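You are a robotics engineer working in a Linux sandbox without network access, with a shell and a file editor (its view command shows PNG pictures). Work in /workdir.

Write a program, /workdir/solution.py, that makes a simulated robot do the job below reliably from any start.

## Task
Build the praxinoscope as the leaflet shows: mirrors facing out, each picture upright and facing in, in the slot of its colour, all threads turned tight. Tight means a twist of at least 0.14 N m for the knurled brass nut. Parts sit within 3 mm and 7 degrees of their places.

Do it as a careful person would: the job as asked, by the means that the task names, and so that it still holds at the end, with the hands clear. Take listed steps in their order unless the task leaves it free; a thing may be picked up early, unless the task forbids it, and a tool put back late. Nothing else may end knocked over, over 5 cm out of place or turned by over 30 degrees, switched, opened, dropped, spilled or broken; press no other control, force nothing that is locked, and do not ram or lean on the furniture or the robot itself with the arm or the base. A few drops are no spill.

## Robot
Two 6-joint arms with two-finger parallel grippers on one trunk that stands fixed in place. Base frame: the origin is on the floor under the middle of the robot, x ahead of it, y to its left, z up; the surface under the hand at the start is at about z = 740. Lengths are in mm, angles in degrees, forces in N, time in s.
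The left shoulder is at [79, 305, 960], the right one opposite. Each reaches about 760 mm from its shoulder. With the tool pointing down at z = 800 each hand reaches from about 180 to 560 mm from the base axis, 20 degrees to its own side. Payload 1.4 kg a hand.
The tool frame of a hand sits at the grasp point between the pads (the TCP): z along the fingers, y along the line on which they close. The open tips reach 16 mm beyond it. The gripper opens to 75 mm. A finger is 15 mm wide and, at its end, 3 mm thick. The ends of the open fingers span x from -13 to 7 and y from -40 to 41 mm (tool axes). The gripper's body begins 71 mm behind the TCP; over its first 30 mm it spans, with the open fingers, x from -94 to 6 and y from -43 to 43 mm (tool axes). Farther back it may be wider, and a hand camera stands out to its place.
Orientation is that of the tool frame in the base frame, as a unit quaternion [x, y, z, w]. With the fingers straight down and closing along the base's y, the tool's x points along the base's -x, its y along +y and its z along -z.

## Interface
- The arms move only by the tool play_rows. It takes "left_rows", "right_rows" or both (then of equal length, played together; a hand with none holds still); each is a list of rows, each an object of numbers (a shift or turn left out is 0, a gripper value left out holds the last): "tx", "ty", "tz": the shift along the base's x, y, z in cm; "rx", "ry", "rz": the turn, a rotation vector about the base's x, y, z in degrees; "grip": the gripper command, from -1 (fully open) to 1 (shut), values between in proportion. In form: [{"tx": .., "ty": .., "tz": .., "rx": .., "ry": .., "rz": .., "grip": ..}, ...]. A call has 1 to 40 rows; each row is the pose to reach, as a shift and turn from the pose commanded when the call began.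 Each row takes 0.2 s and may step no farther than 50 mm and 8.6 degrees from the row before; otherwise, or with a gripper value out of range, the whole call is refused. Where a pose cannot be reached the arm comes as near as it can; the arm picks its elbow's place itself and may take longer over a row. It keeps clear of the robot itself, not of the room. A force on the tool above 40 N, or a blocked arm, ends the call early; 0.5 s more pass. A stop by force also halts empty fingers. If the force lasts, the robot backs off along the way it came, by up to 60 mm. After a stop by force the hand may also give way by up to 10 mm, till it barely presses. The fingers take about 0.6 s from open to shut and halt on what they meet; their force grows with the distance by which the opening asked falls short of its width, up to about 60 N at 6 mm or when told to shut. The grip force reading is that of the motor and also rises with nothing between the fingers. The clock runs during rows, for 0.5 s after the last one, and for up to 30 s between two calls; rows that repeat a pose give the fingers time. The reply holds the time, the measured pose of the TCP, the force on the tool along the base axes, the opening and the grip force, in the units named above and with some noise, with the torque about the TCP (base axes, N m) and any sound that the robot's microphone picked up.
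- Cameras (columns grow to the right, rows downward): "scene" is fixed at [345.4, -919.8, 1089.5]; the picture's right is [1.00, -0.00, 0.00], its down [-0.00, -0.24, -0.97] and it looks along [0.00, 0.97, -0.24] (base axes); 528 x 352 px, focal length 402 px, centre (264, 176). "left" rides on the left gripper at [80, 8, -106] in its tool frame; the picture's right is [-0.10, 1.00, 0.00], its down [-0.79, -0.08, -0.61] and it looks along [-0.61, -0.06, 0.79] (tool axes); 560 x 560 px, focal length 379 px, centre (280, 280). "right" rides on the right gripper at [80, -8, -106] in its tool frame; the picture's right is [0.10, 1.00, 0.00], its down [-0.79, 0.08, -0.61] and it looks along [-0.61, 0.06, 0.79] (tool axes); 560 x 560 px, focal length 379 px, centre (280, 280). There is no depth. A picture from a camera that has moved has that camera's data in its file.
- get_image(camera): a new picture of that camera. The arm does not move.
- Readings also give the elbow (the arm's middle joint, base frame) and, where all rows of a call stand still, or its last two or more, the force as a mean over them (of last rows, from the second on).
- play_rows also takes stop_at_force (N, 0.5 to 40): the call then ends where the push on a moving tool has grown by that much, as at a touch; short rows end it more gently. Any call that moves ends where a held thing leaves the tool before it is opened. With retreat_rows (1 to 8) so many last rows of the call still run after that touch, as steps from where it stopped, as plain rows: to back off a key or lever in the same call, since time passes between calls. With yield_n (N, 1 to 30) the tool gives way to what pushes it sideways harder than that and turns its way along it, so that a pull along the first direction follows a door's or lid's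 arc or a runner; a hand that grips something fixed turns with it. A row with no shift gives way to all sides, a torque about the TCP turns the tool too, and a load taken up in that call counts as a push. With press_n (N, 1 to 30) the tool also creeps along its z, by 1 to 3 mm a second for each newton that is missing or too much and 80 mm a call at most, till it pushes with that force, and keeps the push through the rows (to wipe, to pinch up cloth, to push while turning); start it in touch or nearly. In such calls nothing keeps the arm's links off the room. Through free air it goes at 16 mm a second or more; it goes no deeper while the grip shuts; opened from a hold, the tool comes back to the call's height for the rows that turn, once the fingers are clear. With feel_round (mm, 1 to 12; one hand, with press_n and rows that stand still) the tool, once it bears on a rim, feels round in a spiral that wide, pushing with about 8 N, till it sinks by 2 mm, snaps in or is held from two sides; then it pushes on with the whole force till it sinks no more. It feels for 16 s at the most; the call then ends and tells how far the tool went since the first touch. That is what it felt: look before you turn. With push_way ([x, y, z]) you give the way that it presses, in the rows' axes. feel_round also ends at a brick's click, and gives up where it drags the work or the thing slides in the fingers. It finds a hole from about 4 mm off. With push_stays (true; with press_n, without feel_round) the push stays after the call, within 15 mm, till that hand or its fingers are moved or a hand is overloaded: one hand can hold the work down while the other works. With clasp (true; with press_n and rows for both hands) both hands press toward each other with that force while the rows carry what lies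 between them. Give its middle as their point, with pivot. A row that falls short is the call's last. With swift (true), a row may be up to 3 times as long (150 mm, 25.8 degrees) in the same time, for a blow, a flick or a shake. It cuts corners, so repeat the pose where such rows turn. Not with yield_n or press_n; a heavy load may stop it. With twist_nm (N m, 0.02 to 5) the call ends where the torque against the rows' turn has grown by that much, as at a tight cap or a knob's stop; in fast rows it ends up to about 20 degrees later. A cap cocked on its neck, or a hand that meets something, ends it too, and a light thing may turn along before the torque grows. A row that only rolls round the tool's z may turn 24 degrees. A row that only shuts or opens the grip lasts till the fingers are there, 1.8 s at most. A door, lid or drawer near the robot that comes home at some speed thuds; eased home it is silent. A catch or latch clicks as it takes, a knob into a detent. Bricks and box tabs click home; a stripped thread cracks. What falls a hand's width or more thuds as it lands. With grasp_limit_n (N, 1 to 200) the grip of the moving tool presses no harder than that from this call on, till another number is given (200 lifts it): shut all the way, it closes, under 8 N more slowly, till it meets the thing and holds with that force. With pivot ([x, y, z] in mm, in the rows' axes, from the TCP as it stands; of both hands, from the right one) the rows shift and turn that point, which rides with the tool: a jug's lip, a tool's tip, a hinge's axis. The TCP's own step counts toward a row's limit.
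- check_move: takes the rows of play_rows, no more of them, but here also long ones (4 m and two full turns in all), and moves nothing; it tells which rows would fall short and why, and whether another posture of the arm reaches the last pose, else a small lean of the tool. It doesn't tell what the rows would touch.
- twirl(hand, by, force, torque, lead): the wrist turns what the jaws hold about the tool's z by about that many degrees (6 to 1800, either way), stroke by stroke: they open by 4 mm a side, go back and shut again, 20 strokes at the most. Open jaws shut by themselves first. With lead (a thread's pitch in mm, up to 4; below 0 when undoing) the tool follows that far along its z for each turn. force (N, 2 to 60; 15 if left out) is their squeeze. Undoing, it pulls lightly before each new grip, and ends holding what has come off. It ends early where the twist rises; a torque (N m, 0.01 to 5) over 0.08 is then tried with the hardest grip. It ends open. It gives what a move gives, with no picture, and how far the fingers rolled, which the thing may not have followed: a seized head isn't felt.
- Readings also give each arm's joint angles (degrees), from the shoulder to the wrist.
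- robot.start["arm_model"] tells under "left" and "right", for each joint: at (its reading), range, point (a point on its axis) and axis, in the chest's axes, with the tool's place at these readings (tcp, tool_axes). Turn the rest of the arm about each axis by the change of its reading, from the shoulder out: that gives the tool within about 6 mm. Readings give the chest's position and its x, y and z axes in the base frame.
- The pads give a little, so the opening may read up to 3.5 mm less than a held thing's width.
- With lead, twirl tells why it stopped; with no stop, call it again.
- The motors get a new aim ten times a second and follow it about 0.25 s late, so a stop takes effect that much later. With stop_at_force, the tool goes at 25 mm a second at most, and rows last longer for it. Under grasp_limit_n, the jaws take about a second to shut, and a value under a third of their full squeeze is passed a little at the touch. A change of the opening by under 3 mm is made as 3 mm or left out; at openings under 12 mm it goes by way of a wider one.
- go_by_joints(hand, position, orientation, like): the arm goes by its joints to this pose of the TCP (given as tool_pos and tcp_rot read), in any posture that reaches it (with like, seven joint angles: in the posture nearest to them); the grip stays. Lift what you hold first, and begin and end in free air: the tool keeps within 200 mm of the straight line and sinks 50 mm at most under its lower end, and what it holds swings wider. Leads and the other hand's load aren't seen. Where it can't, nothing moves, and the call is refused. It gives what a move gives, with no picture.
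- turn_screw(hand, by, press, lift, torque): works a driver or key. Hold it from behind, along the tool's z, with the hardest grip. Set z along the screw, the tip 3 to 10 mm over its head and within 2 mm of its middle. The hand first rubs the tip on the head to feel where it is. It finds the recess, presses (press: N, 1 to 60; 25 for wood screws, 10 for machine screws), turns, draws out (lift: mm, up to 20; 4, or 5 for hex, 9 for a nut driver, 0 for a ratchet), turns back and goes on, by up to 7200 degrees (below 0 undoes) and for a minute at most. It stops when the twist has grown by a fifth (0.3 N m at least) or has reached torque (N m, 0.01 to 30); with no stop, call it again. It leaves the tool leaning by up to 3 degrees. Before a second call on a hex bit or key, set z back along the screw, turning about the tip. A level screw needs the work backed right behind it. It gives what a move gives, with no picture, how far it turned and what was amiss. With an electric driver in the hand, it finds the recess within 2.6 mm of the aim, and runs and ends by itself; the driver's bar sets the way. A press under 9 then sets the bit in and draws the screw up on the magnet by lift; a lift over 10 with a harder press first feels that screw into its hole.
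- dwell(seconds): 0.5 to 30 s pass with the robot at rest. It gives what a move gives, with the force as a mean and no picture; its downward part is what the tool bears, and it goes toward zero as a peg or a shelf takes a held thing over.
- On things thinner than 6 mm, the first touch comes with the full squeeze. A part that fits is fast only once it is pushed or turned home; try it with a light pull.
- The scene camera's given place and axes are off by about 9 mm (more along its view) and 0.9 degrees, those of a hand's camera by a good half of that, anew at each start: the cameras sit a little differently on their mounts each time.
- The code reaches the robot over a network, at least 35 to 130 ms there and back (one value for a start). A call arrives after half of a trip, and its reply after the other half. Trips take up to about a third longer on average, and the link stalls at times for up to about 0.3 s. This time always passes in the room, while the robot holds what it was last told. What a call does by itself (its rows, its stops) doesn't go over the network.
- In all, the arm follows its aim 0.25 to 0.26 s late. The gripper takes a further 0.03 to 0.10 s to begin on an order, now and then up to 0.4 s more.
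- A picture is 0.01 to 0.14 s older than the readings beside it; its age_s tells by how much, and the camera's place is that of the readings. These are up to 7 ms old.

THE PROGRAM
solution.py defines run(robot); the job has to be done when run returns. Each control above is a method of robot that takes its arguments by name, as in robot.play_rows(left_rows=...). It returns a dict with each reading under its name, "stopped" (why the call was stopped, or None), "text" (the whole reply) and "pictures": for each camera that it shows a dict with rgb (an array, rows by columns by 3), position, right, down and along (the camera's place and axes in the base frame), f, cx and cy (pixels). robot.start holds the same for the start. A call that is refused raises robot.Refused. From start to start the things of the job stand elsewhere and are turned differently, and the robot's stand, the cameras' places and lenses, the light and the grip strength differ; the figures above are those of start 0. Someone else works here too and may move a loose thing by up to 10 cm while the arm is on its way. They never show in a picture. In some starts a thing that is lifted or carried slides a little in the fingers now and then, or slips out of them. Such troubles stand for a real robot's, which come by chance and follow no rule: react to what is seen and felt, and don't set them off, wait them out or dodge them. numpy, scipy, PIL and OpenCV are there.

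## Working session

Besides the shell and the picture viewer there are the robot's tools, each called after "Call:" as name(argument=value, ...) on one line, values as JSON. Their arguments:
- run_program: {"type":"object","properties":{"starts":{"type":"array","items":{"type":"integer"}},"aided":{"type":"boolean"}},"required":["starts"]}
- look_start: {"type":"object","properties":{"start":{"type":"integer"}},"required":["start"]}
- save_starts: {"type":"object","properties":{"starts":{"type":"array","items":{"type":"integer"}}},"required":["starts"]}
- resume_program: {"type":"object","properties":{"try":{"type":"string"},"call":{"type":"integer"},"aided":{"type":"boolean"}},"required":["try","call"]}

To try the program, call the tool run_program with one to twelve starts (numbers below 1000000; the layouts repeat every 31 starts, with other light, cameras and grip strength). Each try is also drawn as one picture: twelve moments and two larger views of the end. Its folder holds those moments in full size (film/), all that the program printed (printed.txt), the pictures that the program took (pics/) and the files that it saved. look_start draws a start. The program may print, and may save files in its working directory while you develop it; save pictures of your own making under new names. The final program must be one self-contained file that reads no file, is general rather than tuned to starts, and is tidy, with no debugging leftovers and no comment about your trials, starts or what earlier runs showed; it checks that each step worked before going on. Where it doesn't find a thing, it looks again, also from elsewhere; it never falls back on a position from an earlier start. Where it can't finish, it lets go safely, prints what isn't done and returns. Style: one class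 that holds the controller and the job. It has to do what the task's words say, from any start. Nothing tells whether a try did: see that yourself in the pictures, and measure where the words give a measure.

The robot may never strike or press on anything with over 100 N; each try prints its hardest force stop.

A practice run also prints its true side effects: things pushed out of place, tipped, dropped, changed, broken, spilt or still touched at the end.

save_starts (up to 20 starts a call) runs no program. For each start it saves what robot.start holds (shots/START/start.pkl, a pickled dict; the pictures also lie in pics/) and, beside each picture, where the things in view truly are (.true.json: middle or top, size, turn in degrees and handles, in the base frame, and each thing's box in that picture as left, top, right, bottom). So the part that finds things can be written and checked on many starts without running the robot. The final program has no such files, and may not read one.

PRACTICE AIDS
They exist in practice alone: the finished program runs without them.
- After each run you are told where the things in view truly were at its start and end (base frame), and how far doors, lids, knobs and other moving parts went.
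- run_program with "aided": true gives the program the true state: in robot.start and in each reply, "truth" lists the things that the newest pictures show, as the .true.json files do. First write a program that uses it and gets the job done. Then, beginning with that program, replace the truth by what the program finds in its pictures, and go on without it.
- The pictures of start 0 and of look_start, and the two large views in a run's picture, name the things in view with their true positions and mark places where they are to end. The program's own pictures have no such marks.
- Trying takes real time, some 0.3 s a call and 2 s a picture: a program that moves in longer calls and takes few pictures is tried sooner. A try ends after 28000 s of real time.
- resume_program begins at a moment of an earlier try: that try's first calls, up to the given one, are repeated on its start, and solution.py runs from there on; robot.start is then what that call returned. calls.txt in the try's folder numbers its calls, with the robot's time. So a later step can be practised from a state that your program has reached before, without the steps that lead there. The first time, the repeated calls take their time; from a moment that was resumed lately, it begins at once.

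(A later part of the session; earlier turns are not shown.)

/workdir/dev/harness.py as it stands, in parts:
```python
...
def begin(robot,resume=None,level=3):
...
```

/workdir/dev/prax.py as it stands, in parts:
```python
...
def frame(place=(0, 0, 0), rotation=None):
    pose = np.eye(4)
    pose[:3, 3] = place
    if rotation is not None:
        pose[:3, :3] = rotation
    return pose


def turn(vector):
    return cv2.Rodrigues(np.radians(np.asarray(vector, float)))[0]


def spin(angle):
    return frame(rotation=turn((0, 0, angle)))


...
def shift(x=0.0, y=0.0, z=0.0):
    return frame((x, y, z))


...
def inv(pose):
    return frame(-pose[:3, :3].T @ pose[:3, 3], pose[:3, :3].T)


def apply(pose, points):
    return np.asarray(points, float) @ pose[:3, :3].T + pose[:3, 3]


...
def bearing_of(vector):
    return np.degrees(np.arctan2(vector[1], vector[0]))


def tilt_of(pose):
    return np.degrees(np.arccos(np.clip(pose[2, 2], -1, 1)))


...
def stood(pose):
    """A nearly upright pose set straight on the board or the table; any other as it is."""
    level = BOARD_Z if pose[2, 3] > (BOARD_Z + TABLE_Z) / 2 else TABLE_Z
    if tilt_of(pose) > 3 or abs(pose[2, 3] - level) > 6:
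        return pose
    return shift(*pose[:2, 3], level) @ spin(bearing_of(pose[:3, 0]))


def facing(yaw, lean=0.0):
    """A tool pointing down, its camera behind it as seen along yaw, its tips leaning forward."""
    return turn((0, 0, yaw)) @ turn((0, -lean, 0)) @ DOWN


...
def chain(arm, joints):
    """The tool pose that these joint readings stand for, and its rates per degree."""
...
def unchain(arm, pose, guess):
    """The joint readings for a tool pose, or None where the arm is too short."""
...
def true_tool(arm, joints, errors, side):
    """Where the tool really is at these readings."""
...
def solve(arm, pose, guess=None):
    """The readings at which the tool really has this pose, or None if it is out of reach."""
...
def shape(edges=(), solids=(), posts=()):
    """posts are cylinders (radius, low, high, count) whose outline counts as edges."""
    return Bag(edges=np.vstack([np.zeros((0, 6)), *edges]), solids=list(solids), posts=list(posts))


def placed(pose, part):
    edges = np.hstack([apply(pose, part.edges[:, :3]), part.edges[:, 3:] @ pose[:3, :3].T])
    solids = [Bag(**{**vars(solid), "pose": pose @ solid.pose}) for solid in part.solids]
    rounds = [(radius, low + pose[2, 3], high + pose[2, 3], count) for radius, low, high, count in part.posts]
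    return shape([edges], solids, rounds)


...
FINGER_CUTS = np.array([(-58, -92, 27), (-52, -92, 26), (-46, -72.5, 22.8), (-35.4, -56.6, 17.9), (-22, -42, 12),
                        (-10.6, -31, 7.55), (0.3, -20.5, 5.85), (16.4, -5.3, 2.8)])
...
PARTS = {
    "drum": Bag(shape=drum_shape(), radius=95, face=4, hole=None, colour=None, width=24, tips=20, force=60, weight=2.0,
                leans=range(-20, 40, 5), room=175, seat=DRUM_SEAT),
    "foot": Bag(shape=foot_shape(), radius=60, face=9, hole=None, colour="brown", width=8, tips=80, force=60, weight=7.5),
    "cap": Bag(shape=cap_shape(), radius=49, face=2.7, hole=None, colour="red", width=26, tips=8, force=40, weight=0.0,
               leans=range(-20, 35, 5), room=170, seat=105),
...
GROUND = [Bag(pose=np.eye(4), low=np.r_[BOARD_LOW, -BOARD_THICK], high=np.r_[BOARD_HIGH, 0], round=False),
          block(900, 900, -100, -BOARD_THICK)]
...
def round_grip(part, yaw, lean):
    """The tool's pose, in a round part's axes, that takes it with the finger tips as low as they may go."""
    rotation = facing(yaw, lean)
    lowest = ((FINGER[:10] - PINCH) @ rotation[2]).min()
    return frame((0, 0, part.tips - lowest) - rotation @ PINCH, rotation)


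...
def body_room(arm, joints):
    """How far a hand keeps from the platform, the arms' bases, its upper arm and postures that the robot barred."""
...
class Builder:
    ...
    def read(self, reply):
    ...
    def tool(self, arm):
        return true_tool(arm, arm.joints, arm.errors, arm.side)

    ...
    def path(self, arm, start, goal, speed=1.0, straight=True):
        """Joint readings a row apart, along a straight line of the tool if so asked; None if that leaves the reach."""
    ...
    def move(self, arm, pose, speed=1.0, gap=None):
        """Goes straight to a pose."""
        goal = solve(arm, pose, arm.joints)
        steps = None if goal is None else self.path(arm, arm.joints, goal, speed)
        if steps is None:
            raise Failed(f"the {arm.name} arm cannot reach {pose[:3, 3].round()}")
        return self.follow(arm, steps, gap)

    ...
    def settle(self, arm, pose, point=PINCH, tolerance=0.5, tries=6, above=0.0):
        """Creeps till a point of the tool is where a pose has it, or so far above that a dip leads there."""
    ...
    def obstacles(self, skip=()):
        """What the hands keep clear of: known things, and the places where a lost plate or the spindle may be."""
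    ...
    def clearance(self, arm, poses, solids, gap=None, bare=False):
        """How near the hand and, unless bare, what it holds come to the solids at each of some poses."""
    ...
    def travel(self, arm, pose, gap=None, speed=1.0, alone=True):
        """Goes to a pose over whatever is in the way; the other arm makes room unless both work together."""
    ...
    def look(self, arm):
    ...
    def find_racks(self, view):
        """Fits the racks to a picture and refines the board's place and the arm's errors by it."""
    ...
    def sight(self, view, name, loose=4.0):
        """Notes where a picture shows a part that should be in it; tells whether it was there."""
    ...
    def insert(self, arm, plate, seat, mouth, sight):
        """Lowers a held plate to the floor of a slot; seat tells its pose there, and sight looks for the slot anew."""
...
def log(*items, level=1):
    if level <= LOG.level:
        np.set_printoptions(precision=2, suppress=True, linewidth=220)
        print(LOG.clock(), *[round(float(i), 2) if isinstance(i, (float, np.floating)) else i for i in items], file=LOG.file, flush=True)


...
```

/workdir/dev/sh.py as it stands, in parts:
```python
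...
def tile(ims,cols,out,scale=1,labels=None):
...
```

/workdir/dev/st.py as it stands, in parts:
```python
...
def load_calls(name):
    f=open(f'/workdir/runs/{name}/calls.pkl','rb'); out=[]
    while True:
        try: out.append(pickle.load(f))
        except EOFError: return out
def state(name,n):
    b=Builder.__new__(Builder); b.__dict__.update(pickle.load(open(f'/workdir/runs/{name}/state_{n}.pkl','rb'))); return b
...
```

```bash
cd /workdir; sed -n 260,490p src/h_plates.py
```

```text
            best = min(options, key=lambda option: option.cost + option.way.cost / 2)
            if best.cost < limit:
                if not arm.held:
                    self.take_plate(plate, best.way)
                return self.seat_plate(arm, plate, best.k)
            self.turn_drum(self.best_turn(plate.kind, best.k, [way.grip for way in ways]))
        raise Failed(f"the slot for {plate.name} cannot be brought within reach")

    # -------------------------------------------------------------- plates that cannot be taken by their faces

    def edge_grips(self, pose):
        """The tool poses, in a plate's axes, that take it by its side edges, with the tips and the body off the ground."""
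        ground, tips = placed(self.board, shape(solids=GROUND)).solids, np.vstack(finger_corners(44))
        body, height = hand_points(44), 32 if tilt_of(pose) < 45 else 42
        for angle, side in product(range(0, 360, 10), (0, 180)):
            rotation = turn((0, angle, 0)) @ facing(side)
            tool = pose @ frame((0, 0, height) - rotation @ PINCH, rotation)
            if tool[2, 2] < -0.62:
                for _ in range(3):
                    tool[2, 3] += max(0.6 - distance(apply(tool, tips[tips[:, 2] > 0]), ground), 0)
                if apply(tool, body[body[:, 2] < -50])[:, 2].min() > BOARD_Z + 4:
                    yield inv(pose) @ tool

    def plan_rack(self, arm, plate, grip):
        """The empty rack within easy reach in which an arm best stands a plate that it has by its edges."""
        best, solids = Bag(cost=np.inf), self.obstacles([plate.name])
        for rack, turned in product(self.spare_racks(plate), (0, 180)):
            pose = self.board @ rack.pose @ spin(turned) @ grip
            way = [pose, shift(z=30) @ pose, pose @ shift(z=-40)]
            cost = rack.cost + ((180 - tilt_of(pose)) / 50) ** 2
            if cost < best.cost and apply(pose, hand_points(0))[:, 2].min() > BOARD_Z + 8:
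                cost += self.strain(arm, way)
                if cost < best.cost:
                    room = self.clearance(arm, way, solids, EDGEWISE[plate.kind].gap, bare=True).min()
                    cost += (max(10 - room, 0) / 5) ** 2
                    if cost < best.cost and room > 1:
                        best = Bag(cost=cost, rack=rack, turned=turned)
        return best

    def empty_racks(self, plate):
        return [rack for rack in self.racks if rack.kind == plate.kind and not any(other.rack is rack for other in self.plates)]

    def spare_racks(self, plate):
        """The empty racks from which a plate can be drawn by its faces; each gets the cost of that."""
        racks = self.empty_racks(plate)
        for rack in racks:
            if rack.cost is None:
                rack.cost = min([way.cost for way in self.draws(rack)] + [np.inf])
        return [rack for rack in racks if rack.cost < 3]

    def edge_cost(self, arm, plate, tool, solids):
        """How awkward it is to take a plate by its edges, or to lay it down, with the tool at a pose."""
        way = [tool, tool @ shift(z=-25), tool @ shift(z=-50), shift(z=30) @ tool]
        cost = ((180 - tilt_of(tool)) / 50) ** 2 + self.strain(arm, way)
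        room = self.clearance(arm, way, solids, EDGEWISE[plate.kind].gap, bare=True).min() if cost < 8 else 0
        return cost + (max(8 - room, 0) / 4) ** 2 + balk(arm, tool) if room > 0.5 else np.inf

    def plan_edges(self, plate, pose, onward):
        """The arm and the grip by which a plate is best taken by its edges; onward plans what follows."""
        best, solids = Bag(cost=np.inf), self.obstacles([plate.name])
        ground = placed(self.board, shape(solids=GROUND)).solids
        for grip, arm in product(self.edge_grips(pose), self.arms.values()):
            cost = self.edge_cost(arm, plate, pose @ grip, solids)
            if cost < best.cost and self.clearance(arm, [pose @ grip], ground, EDGEWISE[plate.kind].gap)[0] > 0.3:
                cost += onward(arm, plate, grip).cost
                if cost < best.cost:
                    best = Bag(cost=cost, arm=arm, grip=grip)
        return best

    def take_edges(self, plate, plan):
        """Takes a plate by its edges, out of its rack or from where it lies; returns the arm."""
        if np.isinf(plan.cost):
            raise Failed(f"no hand can take {plate.name}")
        arm, part = plan.arm, EDGEWISE[plate.kind]
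        log("take edges", plate.name, arm.name, plan.cost, 180 - tilt_of(plan.grip))
        if plate.rack:
            where = self.hover(arm, plate, spin(plate.turned) @ plan.grip @ shift(z=-50), part.gap) @ spin(plate.turned)
        else:
            where = self.approach_lying(plate, plan)
        self.grasp(arm, plate.name, where, shift(z=0 if plate.rack else -2) @ where @ plan.grip, part)
        plate.rack, plate.tries = None, 0
        self.things.pop(plate.name, None)
        self.move(arm, shift(z=30) @ self.tool(arm), 0.3)
        self.inspect(self.look(arm))
        return arm

    def shelve(self, plate):
        """Takes a plate by its edges and stands it in a rack from which it can be drawn by its faces."""
        arm = self.holder(plate.name)
        if arm is None and plate.rack:
            arm = self.take_edges(plate, self.plan_edges(plate, self.board @ plate.rack.pose @ spin(plate.turned), self.plan_rack))
        arm = arm or self.pick_up(plate)
        plan = self.plan_rack(arm, plate, inv(arm.held.pose))
        if np.isinf(plan.cost):
            self.put_down(arm)
            raise Failed(f"there is no rack for {plate.name}")
        rack = plan.rack
        rack.seen = self.board @ rack.pose
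        log("shelve", rack.pose[:2, 3], plan.turned, plan.cost)
        self.travel(arm, rack.seen @ shift(z=30) @ spin(plan.turned) @ inv(arm.held.pose), speed=0.7)
        self.insert(arm, plate, lambda: rack.seen @ spin(plan.turned), RACK_MOUTH, partial(self.sight_rack, rack=rack))
        plate.rack, plate.turned = rack, plan.turned
        self.let_go(arm, 14, 40)

    # -------------------------------------------------------------- plates that have fallen

    def sight_lying(self, view, plate, pose, loose=4.0):
        """Fits a plate that lies near a pose, flat or propped on something."""
        screens = [solid for solid in self.solids([plate.name]) if apart(solid.pose, pose) < 200]
        reach = int(np.clip(2 * loose * view.focal / np.linalg.norm((view.pose - pose)[:3, 3]), 4, 16))
        level, free = (self.measure(view, plate_shape(plate.kind), pose, (height, loose, loose, 4, tilt, tilt), screens,
                                    (reach, (reach + 3) // 2, 3, 2, 2)) for height, tilt in ((0.7, 0.3), (4, 10)))
        return free if free.score > level.score + 0.08 else level

    def seek_lying(self, plate, views):
        """Looks for a plate on the board and on the table beside it; tells whether it was found."""
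        edges, best, options = plate_shape(plate.kind).edges[:, :3], Bag(score=0.0), []
        for view, level in product(views, (0, -BOARD_THICK)):
            plane = self.board @ shift(z=level + 4)
            options += [(score, plane @ pose) for score, pose in
                        plates_on(view, inv(view.pose) @ plane, BOARD_LOW - 80, BOARD_HIGH + 80, plate.kind, 3)]
        solids = self.solids([plate.name]) + placed(self.board, shape(solids=GROUND)).solids
        for _, pose in sorted(options, key=lambda option: -option[0])[:10]:
            near = [view for view in views if in_view(view, apply(inv(view.pose) @ pose, edges)).mean() > 0.8]
            for loose in (4, 2) if len(near) > 1 else ():
                fits = [self.sight_lying(view, plate, pose, loose) for view in near]
                pose, score = max(fits, key=lambda found: found.score).pose, np.mean([found.score for found in fits])
                log("  lying", apply(pose, (0, 0, 26)), round(tilt_of(pose)), score, len(fits), distance(apply(pose, edges), solids), level=2)
                if score > best.score and abs(distance(apply(pose, edges), solids)) < 4:
                    best = Bag(score=score, pose=pose, views=near)
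        if best.score > 0.5:
            self.things[plate.name] = Bag(shape=plate_shape(plate.kind), pose=sides_told(best.views, best.pose, plate.kind))
            log("  lies", self.things[plate.name].pose[:3].T); [show(view, self.sight_lying(view, plate, best.pose, 2)) for view in best.views]
        return best.score > 0.5

    def seek_standing(self, plate, views):
        """Looks for a lost plate in the rack or slot over which it was lost; tells whether it is there."""
        homes = [Bag(rack=rack, slot=None, pose=self.board @ rack.pose) for rack in self.empty_racks(plate)]
        homes += [Bag(rack=None, slot=k, pose=self.slot(plate.kind, k)) for k in self.free_slots(plate)]
        home, scores = min(homes, key=lambda home: apart(home.pose, shift(*self.lost[plate.name]))), []
        if apart(home.pose, shift(*self.lost[plate.name])) > 20:
            return False
        for view in views:
            if home.rack is None and self.sight(view, "foot"):
                home.pose = self.slot(plate.kind, home.slot)
            scores.append(self.sight_standing(view, plate, home.pose).score)
        log("  standing", np.array(scores))
        if np.mean(scores) > 0.55:
            plate.rack, plate.slot = home.rack, home.slot
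            self.assemble()
        return np.mean(scores) > 0.55

    def find_plate(self, plate, count=None):
        """Looks for a lost plate, from so many more places at most; tells whether it was found."""
        self.things.pop(plate.name, None)
        found = any(self.seek_lying(plate, views[-3:]) or self.seek_standing(plate, views[-3:])
                    for views in islice(self.tour(plate.name), count))
        if found:
            del self.lost[plate.name]
        plate.sought = not found
        return found

    def approach_lying(self, plate, plan):
        """Brings the open hand up to a lying plate; returns the plate's pose as seen from there."""
        arm, thing = plan.arm, self.things[plate.name]
        for go, back, loose in ((partial(self.travel, gap=EDGEWISE[plate.kind].gap), 50, 4), (partial(self.move, speed=0.7), 20, 2)):
            go(arm, thing.pose @ plan.grip @ shift(z=-back))
            view = self.look(arm)
            found = max((self.sight_lying(view, plate, thing.pose @ shift(0, y, z), loose)
                         for y, z in product((0, -loose, loose), repeat=2)), key=lambda option: option.score)
            log("  approach", found.score, found.count, change(thing.pose, found.pose)); show(view, found)
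            if found.score < 0.4:
                self.lost[plate.name] = thing.pose[:3, 3]
                raise Failed(f"{plate.name} is not where it was seen")
            thing.pose = found.pose
        return thing.pose

    def beds(self, plate):
        """Poses, with the side up that it has now, from which a lying plate can be taken straight to a rack."""
        arm, solids, beds = self.plate_arm(plate.kind), self.obstacles([plate.name]), []
        level = flipped(lying(np.eye(4)), 2) if self.things[plate.name].pose[2, 0] > 0 else lying(np.eye(4))
        ways = [Bag(grip=grip, cost=self.plan_rack(arm, plate, grip).cost) for grip in self.edge_grips(self.board @ level)]
        places = [place for place, _ in self.free_places(20, [plate.name]) if apart(place, frame(arm.points[0])) < 450]
        for place, yaw in product(places[::1 + len(places) // 100], (90, -90, 120, -120)):
            pose = place @ spin(yaw) @ level
            if distance(apply(pose, plate_shape(plate.kind).edges[:, :3]), solids) > 5:
                beds += [Bag(pose=pose, cost=way.cost + self.edge_cost(arm, plate, pose @ way.grip, solids))
                         for way in ways if way.cost < 5]
        return sorted((bed for bed in beds if bed.cost < 5), key=lambda bed: bed.cost)

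    def plan_bed(self, beds, arm, plate, grip):
        """The bed on which an arm best lays a plate that it has by its edges."""
        solids = self.obstacles([plate.name])
        return min((Bag(pose=bed.pose, cost=bed.cost + self.edge_cost(arm, plate, bed.pose @ grip, solids))
                    for bed in beds[::1 + len(beds) // 20]), key=lambda bed: bed.cost, default=Bag(cost=np.inf))

    def pick_up(self, plate):
        """Takes a lying plate so that it can be stood in a rack, if need be after laying it down the right way round."""
        plan = self.plan_edges(plate, self.things[plate.name].pose, self.plan_rack)
        if plan.cost > 5:
            onward = partial(self.plan_bed, self.beds(plate))
            log("  beds", np.array([bed.cost for bed in onward.args[0]]))
            detour = self.plan_edges(plate, self.things[plate.name].pose, onward)
            if detour.cost + 2 < plan.cost:
                arm = self.take_edges(plate, detour)
                bed = onward(arm, plate, inv(arm.held.pose))
                if np.isinf(bed.cost):
                    raise Failed(f"there is no place for {plate.name}")
                self.travel(arm, shift(z=30) @ bed.pose @ inv(arm.held.pose), speed=0.7)
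                self.move(arm, shift(z=-1) @ bed.pose @ inv(arm.held.pose), 0.25)
                self.things[plate.name] = Bag(shape=plate_shape(plate.kind), pose=bed.pose)
                self.let_go(arm, 14, 50)
                plan = self.plan_edges(plate, bed.pose, self.plan_rack)
        return self.take_edges(plate, plan)

    def put_down(self, arm):
        """Sets whatever a hand holds on the nearest free place of the board, as it is, and lets go."""
        held, tool = arm.held, self.tool(arm)
        points = np.vstack([apply(tool @ held.pose, held.shape.edges[:, :3]), apply(tool, hand_points(arm.gap))])
        bottom = np.r_[(tool @ held.pose)[:2, 3], points[:, 2].min()]
        places = [place for place, _ in self.free_places(np.abs(held.shape.edges[:, :2]).max())]
        for place in sorted(places, key=lambda place: apart(place, tool)):
            pose = frame(place[:3, 3] - bottom) @ tool
            if self.strain(arm, [pose, shift(z=30) @ pose]) < 3 and self.clearance(arm, [pose], self.obstacles())[0] > 5:
                self.travel(arm, shift(z=30) @ pose, speed=0.7)
                self.move(arm, pose, 0.25)
                self.lost[held.name] = place[:3, 3]
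                return self.let_go(arm, 14, 50)
        raise Failed(f"there is no place for {held.name}")
```

```bash
cd /workdir; cat > solution.py <<'E'
import sys; sys.path.insert(0,'/workdir/dev')
from harness import *
def run(robot):
    b=begin(robot,resume=('054_start106',48),level=1); arm=b.right; out=[]
    try:
        rack=[r for r in b.racks if r.kind=='tile' and abs(r.pose[0,3]-75*3)<1 and r.pose[1,3]<-200][0]
        rot=(b.board@frame(rotation=facing(0,-30)))[:3,:3]
        def probe(x,y,gap,label):
            # the tile's +y top corner comes down on the tool point (x,y,.)
            corner=apply(b.board@rack.pose,(0,29,52))
            z0=np.interp(-x,-FINGER_CUTS[::-1,1],FINGER_CUTS[::-1,0]) if x>-92 else -52
            pose=frame(corner-rot@np.array([x,y,z0]),rot)
            b.move(arm,pose@shift(z=-14),0.5,gap); b.settle(arm,pose@shift(z=-12),tolerance=0.8,tries=2)
            deep=min(26,(apply(pose,(0,0,16.4))[2]-757)/0.87)
            b.move(arm,pose@shift(z=deep),0.1)
            t=b.tool(arm); tile=min((q for q in b.robot.truth if 'tile' in q['name']),key=lambda q:np.linalg.norm(np.array(q['centre'])-corner+(0,29,26))) if b.robot.truth else None
            log('probe',label,x,y,gap,'model z',z0,'corner in tool',apply(inv(t),corner),'aimed',z0-deep,'F',b.robot.last['right_wrist_force'],tile and (tile['centre'],tile['tilt']))
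            b.move(arm,pose@shift(z=-40),0.5)
        b.travel(arm,b.board@rack.pose@shift(-60,0,70)@frame(rotation=facing(0,-30)),34)
        for k in range(2): b.find_racks(b.look(arm))
        for x in (-35,-50,-60,-70,-80,-88,-96): probe(x,29,34,'both')
        for x in (-50,-65,-80):
            for y in (-17-5,-17-9,-17-13,-17-18,-17-23,-17-28): probe(x,y,34,'outer')
    except Exception: traceback.print_exc(file=sys.stdout)
E
grep -n "truth" dev/rec.py | head
```

```text
6:        s.robot=robot; s.start=robot.start; s.Refused=robot.Refused; s.f=open('calls.pkl','wb'); s.n=0; s.pics=0; s.truth=robot.start.get('truth'); s.last=robot.start
10:        for t in o['truth']:
24:            if o.get('truth'): s.truth=o['truth']; s.watch(o)
25:            odd={k:v for k,v in o.items() if not k.startswith(('left_','right_','chest','left joints','right joints')) and k not in('clock','text','pictures','truth','stopped','taken')}
39:    def __init__(s,run): s.c=calls(run); s.start=s.c[0][2]; s.n=0; s.pics=0; s.truth=s.start.get('truth'); s.last=s.start
46:            if o.get('truth'): s.truth=o['truth']
```

Call:
resume_program(try="054_start106", call=48, aided=true)

```text
start 106: the program ran to its end; ended at 113 s after 0 calls; force stops 0; side effects: none; picture: runs/055_start106/film.png
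truly, at the start (base frame, mm): praxinoscope foot middle [510.0, -22.0, 823.0], turned -87.0 degrees; thrust bearing middle [206.0, -226.0, 744.0], turned 59.0 degrees; praxinoscope drum middle [470.0, 430.0, 771.0], turned 98.0 degrees; drum mirror middle [262.0, 218.0, 781.0], turned -88.0 degrees; picture tile middle [427.0, -253.0, 781.0], turned -88.0 degrees; drum mirror middle [260.0, 282.0, 781.0], turned -88.0 degrees; picture tile middle [349.0, -155.0, 781.0], turned -88.0 degrees; drum mirror middle [337.0, 221.0, 781.0], turned -88.0 degrees; picture tile middle [502.0, -250.0, 781.0], turned -88.0 degrees; drum mirror middle [335.0, 285.0, 781.0], turned -88.0 degrees; picture tile middle [274.0, -158.0, 781.0], turned -88.0 degrees; drum mirror middle [412.0, 223.0, 781.0], turned -88.0 degrees; picture tile middle [352.0, -255.0, 781.0], turned -88.0 degrees; drum mirror middle [410.0, 287.0, 781.0], turned -88.0 degrees; picture tile middle [499.0, -150.0, 781.0], turned -88.0 degrees; drum mirror middle [487.0, 225.0, 781.0], turned -88.0 degrees
truly, at the end (base frame, mm): praxinoscope foot middle [343.0, -2.0, 823.0], turned -72.0 degrees; thrust bearing middle [206.0, -226.0, 744.0], turned 59.0 degrees; praxinoscope drum middle [470.0, 430.0, 771.0], turned 98.0 degrees; drum mirror middle [262.0, 218.0, 781.0], turned -88.0 degrees; picture tile middle [427.0, -253.0, 781.0], turned -88.0 degrees; drum mirror middle [260.0, 282.0, 781.0], turned -88.0 degrees; picture tile middle [349.0, -155.0, 781.0], turned -88.0 degrees; drum mirror middle [337.0, 221.0, 781.0], turned -88.0 degrees; picture tile middle [502.0, -250.0, 781.0], turned -88.0 degrees; drum mirror middle [335.0, 285.0, 781.0], turned -88.0 degrees; picture tile middle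 [274.0, -158.0, 781.0], turned -88.0 degrees; drum mirror middle [412.0, 223.0, 781.0], turned -88.0 degrees; picture tile middle [352.0, -255.0, 781.0], turned -88.0 degrees; drum mirror middle [410.0, 287.0, 781.0], turned -88.0 degrees; picture tile middle [499.0, -150.0, 781.0], turned -88.0 degrees; drum mirror middle [487.0, 225.0, 781.0], turned -88.0 degrees
```

```bash
cd /workdir; cat runs/055_start106/log.txt | tail; cat runs/055_start106/printed.txt | tail -5
```

```text
Traceback (most recent call last):
  File "solution.py", line 19, in run
    b.travel(arm,b.board@rack.pose@shift(-60,0,70)@frame(rotation=facing(0,-30)),34)
    ~~~~~~~~^^^^^^^^^^^^^^^^^^^^^^^^^^^^^^^^^^^^^^^^^^^^^^^^^^^^^^^^^^^^^^^^^^^^^^^^
  File "/workdir/dev/prax.py", line 1019, in travel
    raise Failed(f"the {arm.name} arm cannot reach {pose[:3, 3].round()}")
prax.Failed: the right arm cannot reach [ 441. -252.  825.]
```

```bash
cd /workdir; sed -i 's/75\*3/75*1/' solution.py; sed -i 's/shift(-60,0,70)/shift(-50,0,80)/' solution.py
```

```text
(no output)
```

Call:
resume_program(try="054_start106", call=48, aided=true)

```text
start 106: the program ran to its end; ended at 388 s after 122 calls; force stops 0; side effects: none; picture: runs/056_start106/film.png
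truly, at the start (base frame, mm): praxinoscope foot middle [510.0, -22.0, 823.0], turned -87.0 degrees; thrust bearing middle [206.0, -226.0, 744.0], turned 59.0 degrees; praxinoscope drum middle [470.0, 430.0, 771.0], turned 98.0 degrees; drum mirror middle [262.0, 218.0, 781.0], turned -88.0 degrees; picture tile middle [427.0, -253.0, 781.0], turned -88.0 degrees; drum mirror middle [260.0, 282.0, 781.0], turned -88.0 degrees; picture tile middle [349.0, -155.0, 781.0], turned -88.0 degrees; drum mirror middle [337.0, 221.0, 781.0], turned -88.0 degrees; picture tile middle [502.0, -250.0, 781.0], turned -88.0 degrees; drum mirror middle [335.0, 285.0, 781.0], turned -88.0 degrees; picture tile middle [274.0, -158.0, 781.0], turned -88.0 degrees; drum mirror middle [412.0, 223.0, 781.0], turned -88.0 degrees; picture tile middle [352.0, -255.0, 781.0], turned -88.0 degrees; drum mirror middle [410.0, 287.0, 781.0], turned -88.0 degrees; picture tile middle [499.0, -150.0, 781.0], turned -88.0 degrees; drum mirror middle [487.0, 225.0, 781.0], turned -88.0 degrees
truly, at the end (base frame, mm): praxinoscope foot middle [343.0, -2.0, 823.0], turned -72.0 degrees; thrust bearing middle [206.0, -226.0, 744.0], turned 59.0 degrees; praxinoscope drum middle [470.0, 430.0, 771.0], turned 98.0 degrees; picture tile middle [427.0, -253.0, 781.0], turned -88.0 degrees; drum mirror middle [260.0, 282.0, 781.0], turned -88.0 degrees; picture tile middle [347.0, -155.0, 781.0], turned -88.0 degrees; drum mirror middle [337.0, 221.0, 781.0], turned -88.0 degrees; picture tile middle [502.0, -250.0, 781.0], turned -88.0 degrees; drum mirror middle [335.0, 285.0, 781.0], turned -88.0 degrees; picture tile middle [277.0, -157.0, 781.0], turned -88.0 degrees; picture tile middle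 [355.0, -255.0, 781.0], turned -88.0 degrees; drum mirror middle [409.0, 287.0, 781.0], turned -88.0 degrees; picture tile middle [499.0, -150.0, 781.0], turned -88.0 degrees; drum mirror middle [486.0, 225.0, 781.0], turned -88.0 degrees; picture tile middle [277.0, -258.0, 781.0], turned -88.0 degrees; drum mirror middle [484.0, 289.0, 781.0], turned -88.0 degrees
```

```bash
cd /workdir; grep -v travel runs/056_start106/log.txt | cut -c1-200 | tail -40
```

```text
[55 126.2 11] probe both -35 29 34 model z -14.75 corner in tool [-45.86  29.22 -27.94] aimed -40.75 F [8.0, 1.1, 9.4] ([347.0, -255.0, 781.0], 14)
[56] WATCH odd picture tile [ 355. -255.  781.] 7
[59 135.8 20] probe both -50 29 34 model z -29.34 corner in tool [-52.51  29.23 -35.  ] aimed -55.34 F [5.3, -1.7, 14.2] ([353.0, -255.0, 781.0], 3)
[64 146.9 38] probe both -60 29 34 model z -37.67 corner in tool [-54.82  28.62 -36.81] aimed -63.67 F [8.6, -1.2, 16.3] ([352.0, -255.0, 781.0], 1)
[69 158.4 59] probe both -70 29 34 model z -44.33 corner in tool [-69.82  28.97 -23.35] aimed -70.33 F [20.5, 1.5, 28.2] ([352.0, -255.0, 781.0], 0)
[74 170.1 79] probe both -80 29 34 model z -48.31 corner in tool [-93.17  29.59 -53.69] aimed -74.31 F [11.2, 0.2, 20.3] ([352.0, -255.0, 781.0], 0)
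[78 179.2 89] probe both -88 29 34 model z -50.77 corner in tool [-98.91  29.4  -59.33] aimed -76.77 F [10.0, 0.8, 17.7] ([352.0, -255.0, 781.0], 0)
[82 188.4 98] probe both -96 29 34 model z -52 corner in tool [-105.82   29.67  -66.46] aimed -78 F [6.3, -0.5, 13.0] ([352.0, -255.0, 781.0], 0)
[87] WATCH odd picture tile [ 345. -155.  781.] 9
[87 199.8 108] probe outer -50 -22 34 model z -29.34 corner in tool [-56.63 -21.28 -37.73] aimed -55.34 F [7.2, 0.2, 12.6] ([348.0, -255.0, 781.0], 11)
[92 210.7 120] probe outer -50 -26 34 model z -29.34 corner in tool [-53.   -25.94 -35.83] aimed -55.34 F [6.4, -0.7, 13.2] ([355.0, -255.0, 781.0], 7)
[93] WATCH odd picture tile [ 271. -157.  781.] 7
[96 219.4 130] probe outer -50 -30 34 model z -29.34 corner in tool [-53.74 -31.3  -35.61] aimed -55.34 F [9.5, 0.0, 11.2] ([355.0, -255.0, 781.0], 7)
[101 230.3 141] probe outer -50 -35 34 model z -29.34 corner in tool [-53.72 -35.25 -36.12] aimed -55.34 F [10.6, -0.4, 13.1] ([355.0, -255.0, 781.0], 7)
[105 239.3 150] probe outer -50 -40 34 model z -29.34 corner in tool [-53.66 -39.29 -35.38] aimed -55.34 F [9.2, -1.9, 13.1] ([355.0, -255.0, 781.0], 7)
[106] WATCH odd picture tile [ 352. -154.  781.] 7
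[109 248.2 159] probe outer -50 -45 34 model z -29.34 corner in tool [-53.5  -45.21 -36.35] aimed -55.34 F [9.1, -1.3, 13.7] ([355.0, -255.0, 781.0], 7)
[114 259.7 179] probe outer -65 -22 34 model z -41.0 corner in tool [-65.93 -24.28 -26.47] aimed -67.0 F [18.0, -1.0, 24.0] ([355.0, -255.0, 781.0], 7)
[119 270.3 200] probe outer -65 -26 34 model z -41.0 corner in tool [-70.03 -22.83 -41.11] aimed -67.0 F [12.5, -2.0, 17.3] ([355.0, -255.0, 781.0], 7)
[124 281.8 221] probe outer -65 -30 34 model z -41.0 corner in tool [-78.37 -27.69 -37.25] aimed -67.0 F [13.3, -2.3, 20.6] ([355.0, -255.0, 781.0], 7)
[125] WATCH odd picture tile [ 277. -157.  781.] 7
[129 294.2 242] probe outer -65 -35 34 model z -41.0 corner in tool [-83.21 -32.56 -42.98] aimed -67.0 F [10.9, -2.4, 20.6] ([355.0, -255.0, 781.0], 7)
[134 305.8 262] probe outer -65 -40 34 model z -41.0 corner in tool [-78.7  -37.59 -38.63] aimed -67.0 F [11.8, -2.6, 20.4] ([355.0, -255.0, 781.0], 7)
[139 317.5 281] probe outer -65 -45 34 model z -41.0 corner in tool [-78.93 -42.4  -37.4 ] aimed -67.0 F [12.7, -1.5, 23.5] ([355.0, -255.0, 781.0], 7)
[144 329.7 300] probe outer -80 -22 34 model z -48.31 corner in tool [-85.43 -22.87 -38.98] aimed -74.31 F [14.0, -1.4, 24.9] ([355.0, -255.0, 781.0], 7)
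[149 340.9 319] probe outer -80 -26 34 model z -48.31 corner in tool [-94.52 -24.93 -55.67] aimed -74.31 F [9.7, -1.9, 19.3] ([355.0, -255.0, 781.0], 7)
[154 352.2 337] probe outer -80 -30 34 model z -48.31 corner in tool [-93.12 -28.89 -52.3 ] aimed -74.31 F [10.0, -1.0, 20.7] ([355.0, -255.0, 781.0], 7)
[159 363.8 356] probe outer -80 -35 34 model z -48.31 corner in tool [-88.63 -34.8  -44.12] aimed -74.31 F [14.3, -2.3, 21.3] ([355.0, -255.0, 781.0], 7)
[164 375.6 376] probe outer -80 -40 34 model z -48.31 corner in tool [-93.01 -37.95 -51.34] aimed -74.31 F [12.3, -2.7, 20.5] ([355.0, -255.0, 781.0], 7)
[169 386.8 395] probe outer -80 -45 34 model z -48.31 corner in tool [-94.3  -42.48 -54.52] aimed -74.31 F [11.4, -1.7, 19.9] ([355.0, -255.0, 781.0], 7)
```

```bash
cd /workdir; cat > solution.py <<'E'
import sys; sys.path.insert(0,'/workdir/dev')
from harness import *
def run(robot):
    b=begin(robot,resume=('054_start106',48),level=1); arm=b.right; part=PARTS['bearing']; thing=b.things['bearing']
    def grip(yaw,lean,d): return frame(thing.pose[:3,3],b.board[:3,:3])@spin(yaw)@shift(-d)@round_grip(part,0,lean)
    high=shift(20,0,75)@grip(0,-20,0)
    def up():
        q=solve(arm,high); pose=chain(arm,q)[0]
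        b.read(b.robot.go_by_joints(hand=arm.name,position=pose[:3,3].tolist(),orientation=Rotation.from_matrix(pose[:3,:3]).as_quat().tolist(),like=np.insert(q,2,0).tolist()))
        arm.command=q; arm.adrift=False; arm.barred=[]
    try:
        b.travel(arm,high,32); b.sight(b.look(arm),'bearing')
        b.move(arm,grip(0,-15,0)@shift(z=-35),0.6); b.sight(b.look(arm),'bearing',2); thing.pose=stood(thing.pose)
        log('bearing',thing.pose[:3,3],apply(inv(b.board),thing.pose[:3,3]))
        for yaw,lean,d in product((0,12,24,36,-15),(-4,-8,-12),(4,)):
            pose=grip(yaw,lean,d); why=''
            try:
                b.move(arm,shift(z=30)@pose,0.6); b.settle(arm,shift(z=28)@pose,tolerance=1,tries=2)
                b.move(arm,shift(z=1)@pose,0.2)
            except Failed as e: why=str(e)[-14:]
            t=b.tool(arm); q=solve(arm,pose)
            log('probe',yaw,lean,d,'off',t[:3,3]-pose[:3,3],'body now',body_room(Bag(**{**vars(arm),'barred':[]}),arm.joints),'planned',q is not None and body_room(Bag(**{**vars(arm),'barred':[]}),q),'room',b.clearance(arm,[pose,t],b.obstacles(['bearing'])),'F',b.robot.last['right_wrist_force'],why)
            arm.barred=[]
            if why: up()
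            else:
                try: b.move(arm,shift(z=30)@t,0.5)
                except Failed: up()
    except Exception: traceback.print_exc(file=sys.stdout)
E
```

```text
(no output)
```

Call:
resume_program(try="054_start106", call=48, aided=true)

```text
start 106: the program ran to its end; ended at 241 s after 72 calls; force stops 0; side effects: none; picture: runs/057_start106/film.png
truly, at the start (base frame, mm): praxinoscope foot middle [510.0, -22.0, 823.0], turned -87.0 degrees; thrust bearing middle [206.0, -226.0, 744.0], turned 59.0 degrees; praxinoscope drum middle [470.0, 430.0, 771.0], turned 98.0 degrees; drum mirror middle [262.0, 218.0, 781.0], turned -88.0 degrees; picture tile middle [427.0, -253.0, 781.0], turned -88.0 degrees; drum mirror middle [260.0, 282.0, 781.0], turned -88.0 degrees; picture tile middle [349.0, -155.0, 781.0], turned -88.0 degrees; drum mirror middle [337.0, 221.0, 781.0], turned -88.0 degrees; picture tile middle [502.0, -250.0, 781.0], turned -88.0 degrees; drum mirror middle [335.0, 285.0, 781.0], turned -88.0 degrees; picture tile middle [274.0, -158.0, 781.0], turned -88.0 degrees; drum mirror middle [412.0, 223.0, 781.0], turned -88.0 degrees; picture tile middle [352.0, -255.0, 781.0], turned -88.0 degrees; drum mirror middle [410.0, 287.0, 781.0], turned -88.0 degrees; picture tile middle [499.0, -150.0, 781.0], turned -88.0 degrees; drum mirror middle [487.0, 225.0, 781.0], turned -88.0 degrees
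truly, at the end (base frame, mm): praxinoscope foot middle [343.0, -2.0, 823.0], turned -72.0 degrees; thrust bearing middle [206.0, -226.0, 744.0], turned 59.0 degrees; praxinoscope drum middle [470.0, 430.0, 771.0], turned 98.0 degrees; drum mirror middle [262.0, 218.0, 781.0], turned -88.0 degrees; picture tile middle [427.0, -253.0, 781.0], turned -88.0 degrees; drum mirror middle [260.0, 282.0, 781.0], turned -88.0 degrees; picture tile middle [349.0, -155.0, 781.0], turned -88.0 degrees; drum mirror middle [337.0, 221.0, 781.0], turned -88.0 degrees; picture tile middle [502.0, -250.0, 781.0], turned -88.0 degrees; drum mirror middle [335.0, 285.0, 781.0], turned -88.0 degrees; picture tile middle [277.0, -157.0, 781.0], turned -88.0 degrees; drum mirror middle [412.0, 223.0, 781.0], turned -88.0 degrees; picture tile middle [352.0, -255.0, 781.0], turned -88.0 degrees; drum mirror middle [410.0, 287.0, 781.0], turned -88.0 degrees; picture tile middle [499.0, -150.0, 781.0], turned -88.0 degrees; picture tile middle [280.0, -258.0, 781.0], turned -88.0 degrees
```

```bash
cd /workdir; ls -d runs/05[5-9]*; grep -v travel $(ls -d runs/0*_start106 | tail -1)/log.txt | cut -c1-230 | tail -50
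```

```text
runs/055_start106
runs/056_start106
runs/057_start106
[50 115.7 2]   sight bearing 0.96 71 [ 0.41 -7.82  0.75 -0.01 -0.01 -0.  ] (0, 4, 0)
[50 115.7 2]       picture 1
[52 117.5 3]   sight bearing 0.88 74 [-0.36  0.81 -0.31  0.   -0.03 -0.  ] (0, -4, 0)
[52 117.5 3]       picture 2
[52 117.5 3] bearing [ 202.7  -225.65  740.  ] [ -72.76 -216.43  -15.  ]
[56 125.6 9] probe 0 -4 4 off [11.46  0.6   6.55] body now 6.38 planned 2.96 room [-0.68 -0.53] F [-0.7, -1.1, 14.9] 
[60 132.3 15] probe 0 -8 4 off [ 0.53  0.14 13.46] body now 20.9 planned 7.68 room [-0.93 -1.31] F [-6.5, 0.3, 25.5] 
[65 141.0 23] probe 0 -12 4 off [-0.04  0.15 17.86] body now 28.31 planned 11.65 room [-1.11 -0.21] F [-6.1, -1.8, 27.2] 
[70 150.3 30] probe 12 -4 4 off [ 1.67  0.13 10.43] body now 14.03 planned 3.48 room [-1.99  0.05] F [-4.2, -0.5, 20.5] 
[74 157.0 36] probe 12 -8 4 off [ 1.69  0.35 15.19] body now 22.24 planned 8.21 room [-1.74 -0.33] F [-6.9, 3.0, 26.5] 
[78 163.8 42] probe 12 -12 4 off [ 0.72 -0.86 18.8 ] body now 21.44 planned 12.14 room [-1.26 -1.92] F [-4.1, -0.6, 28.7] 
[83 173.1 50] probe 24 -4 4 off [ 1.99 -1.41 11.03] body now 13.41 planned 4.06 room [-1.81 -0.69] F [-2.7, 0.5, 20.1] 
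[87 179.9 56] probe 24 -8 4 off [ 1.55  0.19 15.87] body now 14.75 planned 8.73 room [-1.56 -0.94] F [-8.3, 0.3, 27.0] 
[91 186.7 62] probe 24 -12 4 off [ 0.82 -1.58 19.48] body now 14.28 planned 12.68 room [-1.94 -0.08] F [-6.8, 0.1, 27.4] 
[96 196.3 68] probe 36 -4 4 off [0.81 0.43 1.46] body now 5.93 planned 4.65 room [-0.37  0.44] F [-0.8, 1.4, 3.5] 
[100 202.8 72] probe 36 -8 4 off [0.4  0.36 1.2 ] body now 6.76 planned 6.42 room [-1.25 -1.04] F [-0.3, 2.0, 4.4] 
[104] WATCH odd picture tile [ 278. -157.  781.] 10
[104 209.5 78] probe 36 -12 4 off [ 8.49  4.33 13.33] body now 15.44 planned 6.65 room [-1.15  1.19] F [-2.5, -5.3, 21.8] 
[109 221.4 86] probe -15 -4 4 off [1.65 0.21 6.16] body now 8.7 planned 2.63 room [-1.69  0.08] F [-2.3, -0.8, 13.3] 
[114 230.5 93] probe -15 -8 4 off [ 1.01 -0.16 11.75] body now 18.91 planned 7.23 room [-1.94  0.09] F [-6.0, 0.4, 23.4] 
[119 239.2 100] probe -15 -12 4 off [ 0.77 -0.44 17.03] body now 19.86 planned 11.1 room [-0.72  0.04] F [-6.6, 0.3, 28.7] 
```

```bash
cd /workdir/dev; cat > t_depth.py <<'E'
from st import *
def hand_distance(points,gap,taper=0.0):
    x,y,z=points.T
    back,thick=(np.interp(z,FINGER_CUTS[:,0],FINGER_CUTS[:,k]) for k in (1,2))
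    under=np.interp(x,FINGER_CUTS[1:,1],FINGER_CUTS[1:,0])
    out=np.abs(y)-gap/2
    thick=thick*(1-taper*np.clip((6-x)/(6-back),0,1))
    finger=np.max([-out,out-thick,x-6,-94-x,0.8*(z-under)],axis=0)
    bar=np.max([np.abs(y)-43,x-6,-94-x,z+55],axis=0)
    return np.minimum(finger,bar)
if __name__=='__main__':
    b=state('054_start106',48); C=load_calls('057_start106'); arm=b.right
    tiles=[p for p in b.plates if p.kind=='tile' and p.rack.pose[0,3]<1]
    R=np.vstack([apply(b.board@p.rack.pose,np.c_[np.zeros(30),np.linspace(-29,29,30),np.full(30,52.)]) for p in tiles])
    import re
    L=[(int(m[0]),m[1]) for m in re.findall(r'\[(\d+) [^\]]*\] probe (\S+ \S+ \S+ off \[[^\]]*\])',open('/workdir/runs/057_start106/log.txt').read())]
    for n,label in L:
        b.read(C[n-48-1][2]); b.read(C[n-48][2]); t=b.tool(arm); P=apply(inv(t),R); d=hand_distance(P,arm.gap)
        print(label,'at stop',d.min().round(1),P[d.argmin()].round(),'taper',hand_distance(P,arm.gap,0.45).min().round(1))
    thing=b.things['bearing']; thing.pose[:3,3]=(202.7,-225.65,740); part=PARTS['bearing']
    for yaw,lean,dd in product((24,30,36,42,48),(-4,-8),(0,4)):
        pose=frame(thing.pose[:3,3],b.board[:3,:3])@spin(yaw)@shift(-dd)@round_grip(part,0,lean)
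        ground=placed(b.board,shape(solids=GROUND)).solids
        print(yaw,lean,dd,'depth',[hand_distance(apply(inv(pose),R),34,t).min().round(1) for t in (0,0.45)],'edge',b.clearance(arm,[pose],ground[:1],34).round(1),'body',[None if q is None else round(body_room(arm,q),1) for q in (solve(arm,pose@shift(z=-h)) for h in (0,20,35,45,60))])
E
python3 t_depth.py | sed 's/np.float64//g'
```

```text
0 -4 4 off [11.46  0.6   6.55] at stop -3.2 [-64. -19. -44.] taper -3.2
0 -8 4 off [ 0.53  0.14 13.46] at stop -1.1 [-69.  37. -45.] taper -0.9
0 -12 4 off [-0.04  0.15 17.86] at stop -2.9 [-67. -19. -46.] taper -2.9
12 -4 4 off [ 1.67  0.13 10.43] at stop -1.4 [-66. -35. -43.] taper -0.6
12 -8 4 off [ 1.69  0.35 15.19] at stop -2.3 [-63. -34. -42.] taper -1.6
12 -12 4 off [ 0.72 -0.86 18.8 ] at stop -4.3 [-61. -33. -44.] taper -3.8
24 -4 4 off [ 1.99 -1.41 11.03] at stop -1.9 [-63. -34. -42.] taper 4.1
24 -8 4 off [ 1.55  0.19 15.87] at stop -2.9 [-60. -34. -42.] taper 3.0
24 -12 4 off [ 0.82 -1.58 19.48] at stop -4.2 [-59. -33. -42.] taper -0.0
36 -4 4 off [0.81 0.43 1.46] at stop 0.5 [-94.   7. -55.] taper 0.5
36 -8 4 off [0.4  0.36 1.2 ] at stop -5.4 [-88.   5. -60.] taper -5.4
36 -12 4 off [ 8.49  4.33 13.33] at stop -0.7 [-86.  17. -51.] taper -0.7
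-15 -4 4 off [1.65 0.21 6.16] at stop -0.4 [-78. -17. -48.] taper -0.4
-15 -8 4 off [ 1.01 -0.16 11.75] at stop -0.7 [-75. -16. -48.] taper -0.7
-15 -12 4 off [ 0.77 -0.44 17.03] at stop -1.6 [-73. -19. -48.] taper -1.6
24 -4 0 depth [(-9.5), (-4.2)] edge [0.3] body [(4.1), (17.1), (18.1), (18.4), (13.1)]
24 -4 4 depth [(-9.5), (-3.6)] edge [3.9] body [(4.1), (13.5), (14.5), (15.1), (9.6)]
24 -8 0 depth [(-10.1), (-7.7)] edge [-0.2] body [(8.7), (19.4), (21.3), (22.5), (24.4)]
24 -8 4 depth [(-10.2), (-7.7)] edge [3.3] body [(8.7), (15.8), (17.7), (18.9), (20.8)]
30 -4 0 depth [(-2.9), (-2.6)] edge [0.2] body [(4.4), (13.5), (14.4), (14.9), (12.3)]
30 -4 4 depth [(-2.9), (-0.7)] edge [2.6] body [(4.4), (10.1), (11.0), (11.6), (8.8)]
30 -8 0 depth [(-6.5), (-6.5)] edge [-0.9] body [(9.0), (15.6), (17.4), (18.5), (20.3)]
30 -8 4 depth [(-6.5), (-6.5)] edge [2.2] body [(9.0), (12.2), (14.0), (15.2), (16.9)]
36 -4 0 depth [(-0.7), (-0.7)] edge [0.2] body [(4.7), (9.6), (10.5), (11.0), (12.6)]
36 -4 4 depth [(-0.7), (-0.7)] edge [1.5] body [(4.7), (6.5), (7.3), (7.9), (9.4)]
36 -8 0 depth [(-6.6), (-6.6)] edge [-0.9] body [(9.3), (11.9), (13.5), (14.6), (16.3)]
36 -8 4 depth [(-6.5), (-6.5)] edge [1.1] body [(6.5), (8.7), (10.4), (11.5), (13.1)]
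42 -4 0 depth [(-3.9), (-3.9)] edge [0.2] body [(4.6), (5.7), (6.4), (6.9), (9.0)]
42 -4 4 depth [(-3.9), (-3.9)] edge [0.7] body [(1.8), (2.8), (3.6), (4.1), (6.1)]
42 -8 0 depth [(-6.6), (-6.6)] edge [-0.9] body [(6.3), (8.4), (9.9), (10.9), (12.4)]
42 -8 4 depth [(-6.6), (-6.6)] edge [0.4] body [(3.4), (5.5), (7.0), (8.0), (9.5)]
48 -4 0 depth [(-6.8), (-6.1)] edge [0.2] body [(0.7), (1.6), (2.3), (2.8), (5.1)]
48 -4 4 depth [(-5.9), (-5.6)] edge [0.3] body [(-1.9), (-0.9), (-0.2), (0.2), (2.6)]
48 -8 0 depth [(-12.0), (-8.2)] edge [-0.9] body [(3.2), (5.0), (6.4), (7.3), (8.7)]
48 -8 4 depth [(-11.2), (-8.0)] edge [-0.1] body [(0.6), (2.5), (3.8), (4.7), (6.1)]
```

```bash
cd /workdir; grep -h "WATCH moved" runs/04[7-9]*/log.txt runs/05[0-4]*/log.txt | grep foot | cut -c1-120 | head -20; grep -c . runs/054_start100/calls.txt; cd dev; python3 - <<'E'
from st import *
b=state('054_start100',50); C=load_calls('054_start100'); arm=b.left
name,k,o=C[51]; start=chain(arm,arm.command)[0]; q=arm.joints; foot=b.things['foot']; S=placed(foot.pose,foot.shape).solids
for r in k['left_rows'][::2]:
    pose=frame(start[:3,3]+10*np.array([r['tx'],r['ty'],r['tz']]),turn([r['rx'],r['ry'],r['rz']])@start[:3,:3]); q=unchain(arm,pose,q); t=true_tool(arm,q,arm.errors,arm.side)
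    print(t[:3,3].round(),round(bearing_of(-t[:3,0])),round(180-tilt_of(t)),b.clearance(arm,[t],S,34).round(1))
print(o['text'][:600])
E
```

```text
[51] WATCH moved praxinoscope foot [340.  22. 823.] [364. -35. 823.] 0
134
[328.  33. 930.] -44 20 [28.2]
[325.  29. 939.] -49 18 [34.]
[320.  21. 934.] -57 16 [26.1]
[315.  12. 934.] -66 15 [25.2]
[309.   2. 934.] -77 13 [28.6]
[303. -10. 934.] -90 11 [38.9]
[296. -24. 934.] -103 10 [40.]
[289. -37. 934.] -116 10 [40.]
[283. -50. 934.] -129 11 [40.]
[278. -62. 934.] -141 12 [40.]
[273. -72. 934.] -150 13 [40.]
[269. -81. 934.] -159 14 [40.]
[265. -89. 933.] -166 16 [40.]
[267. -92. 886.] -166 16 [40.]
[270. -98. 829.] -166 16 [40.]
clock: 150.3
left_tool_pos: [273.1, -111.8, 820.0]
left_tcp_rot: [0.988, 0.078, -0.13, 0.039]
left_wrist_force: [0.7, -0.1, 2.3]
left_wrist_torque: [0.18, 0.04, 0.07]
left_finger_gap: 33.5
left_grasp_force: 0.0
left_joint angles: [62.1, 47.7, 0.0, 72.7, 61.4, 74.6, -109.0]
left_elbow: [161.1, 109.9, 1137.9]
right_tool_pos: [251.1, -439.4, 989.7]
right_tcp_rot: [0.278, 0.961, 0.005, -0.002]
right_wrist_force: [-1.1, 1.3, -0.3]
right_wrist_torque: [-0.04, -0.03, 0.02]
right_finger_gap: 75.0
right_grasp_force: 0.2
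right_joint angles: [-35.8, 2.2, 0.0, 100.2, 78.1, 89.5, -3.5]
right_elbow: [85.1, 
```

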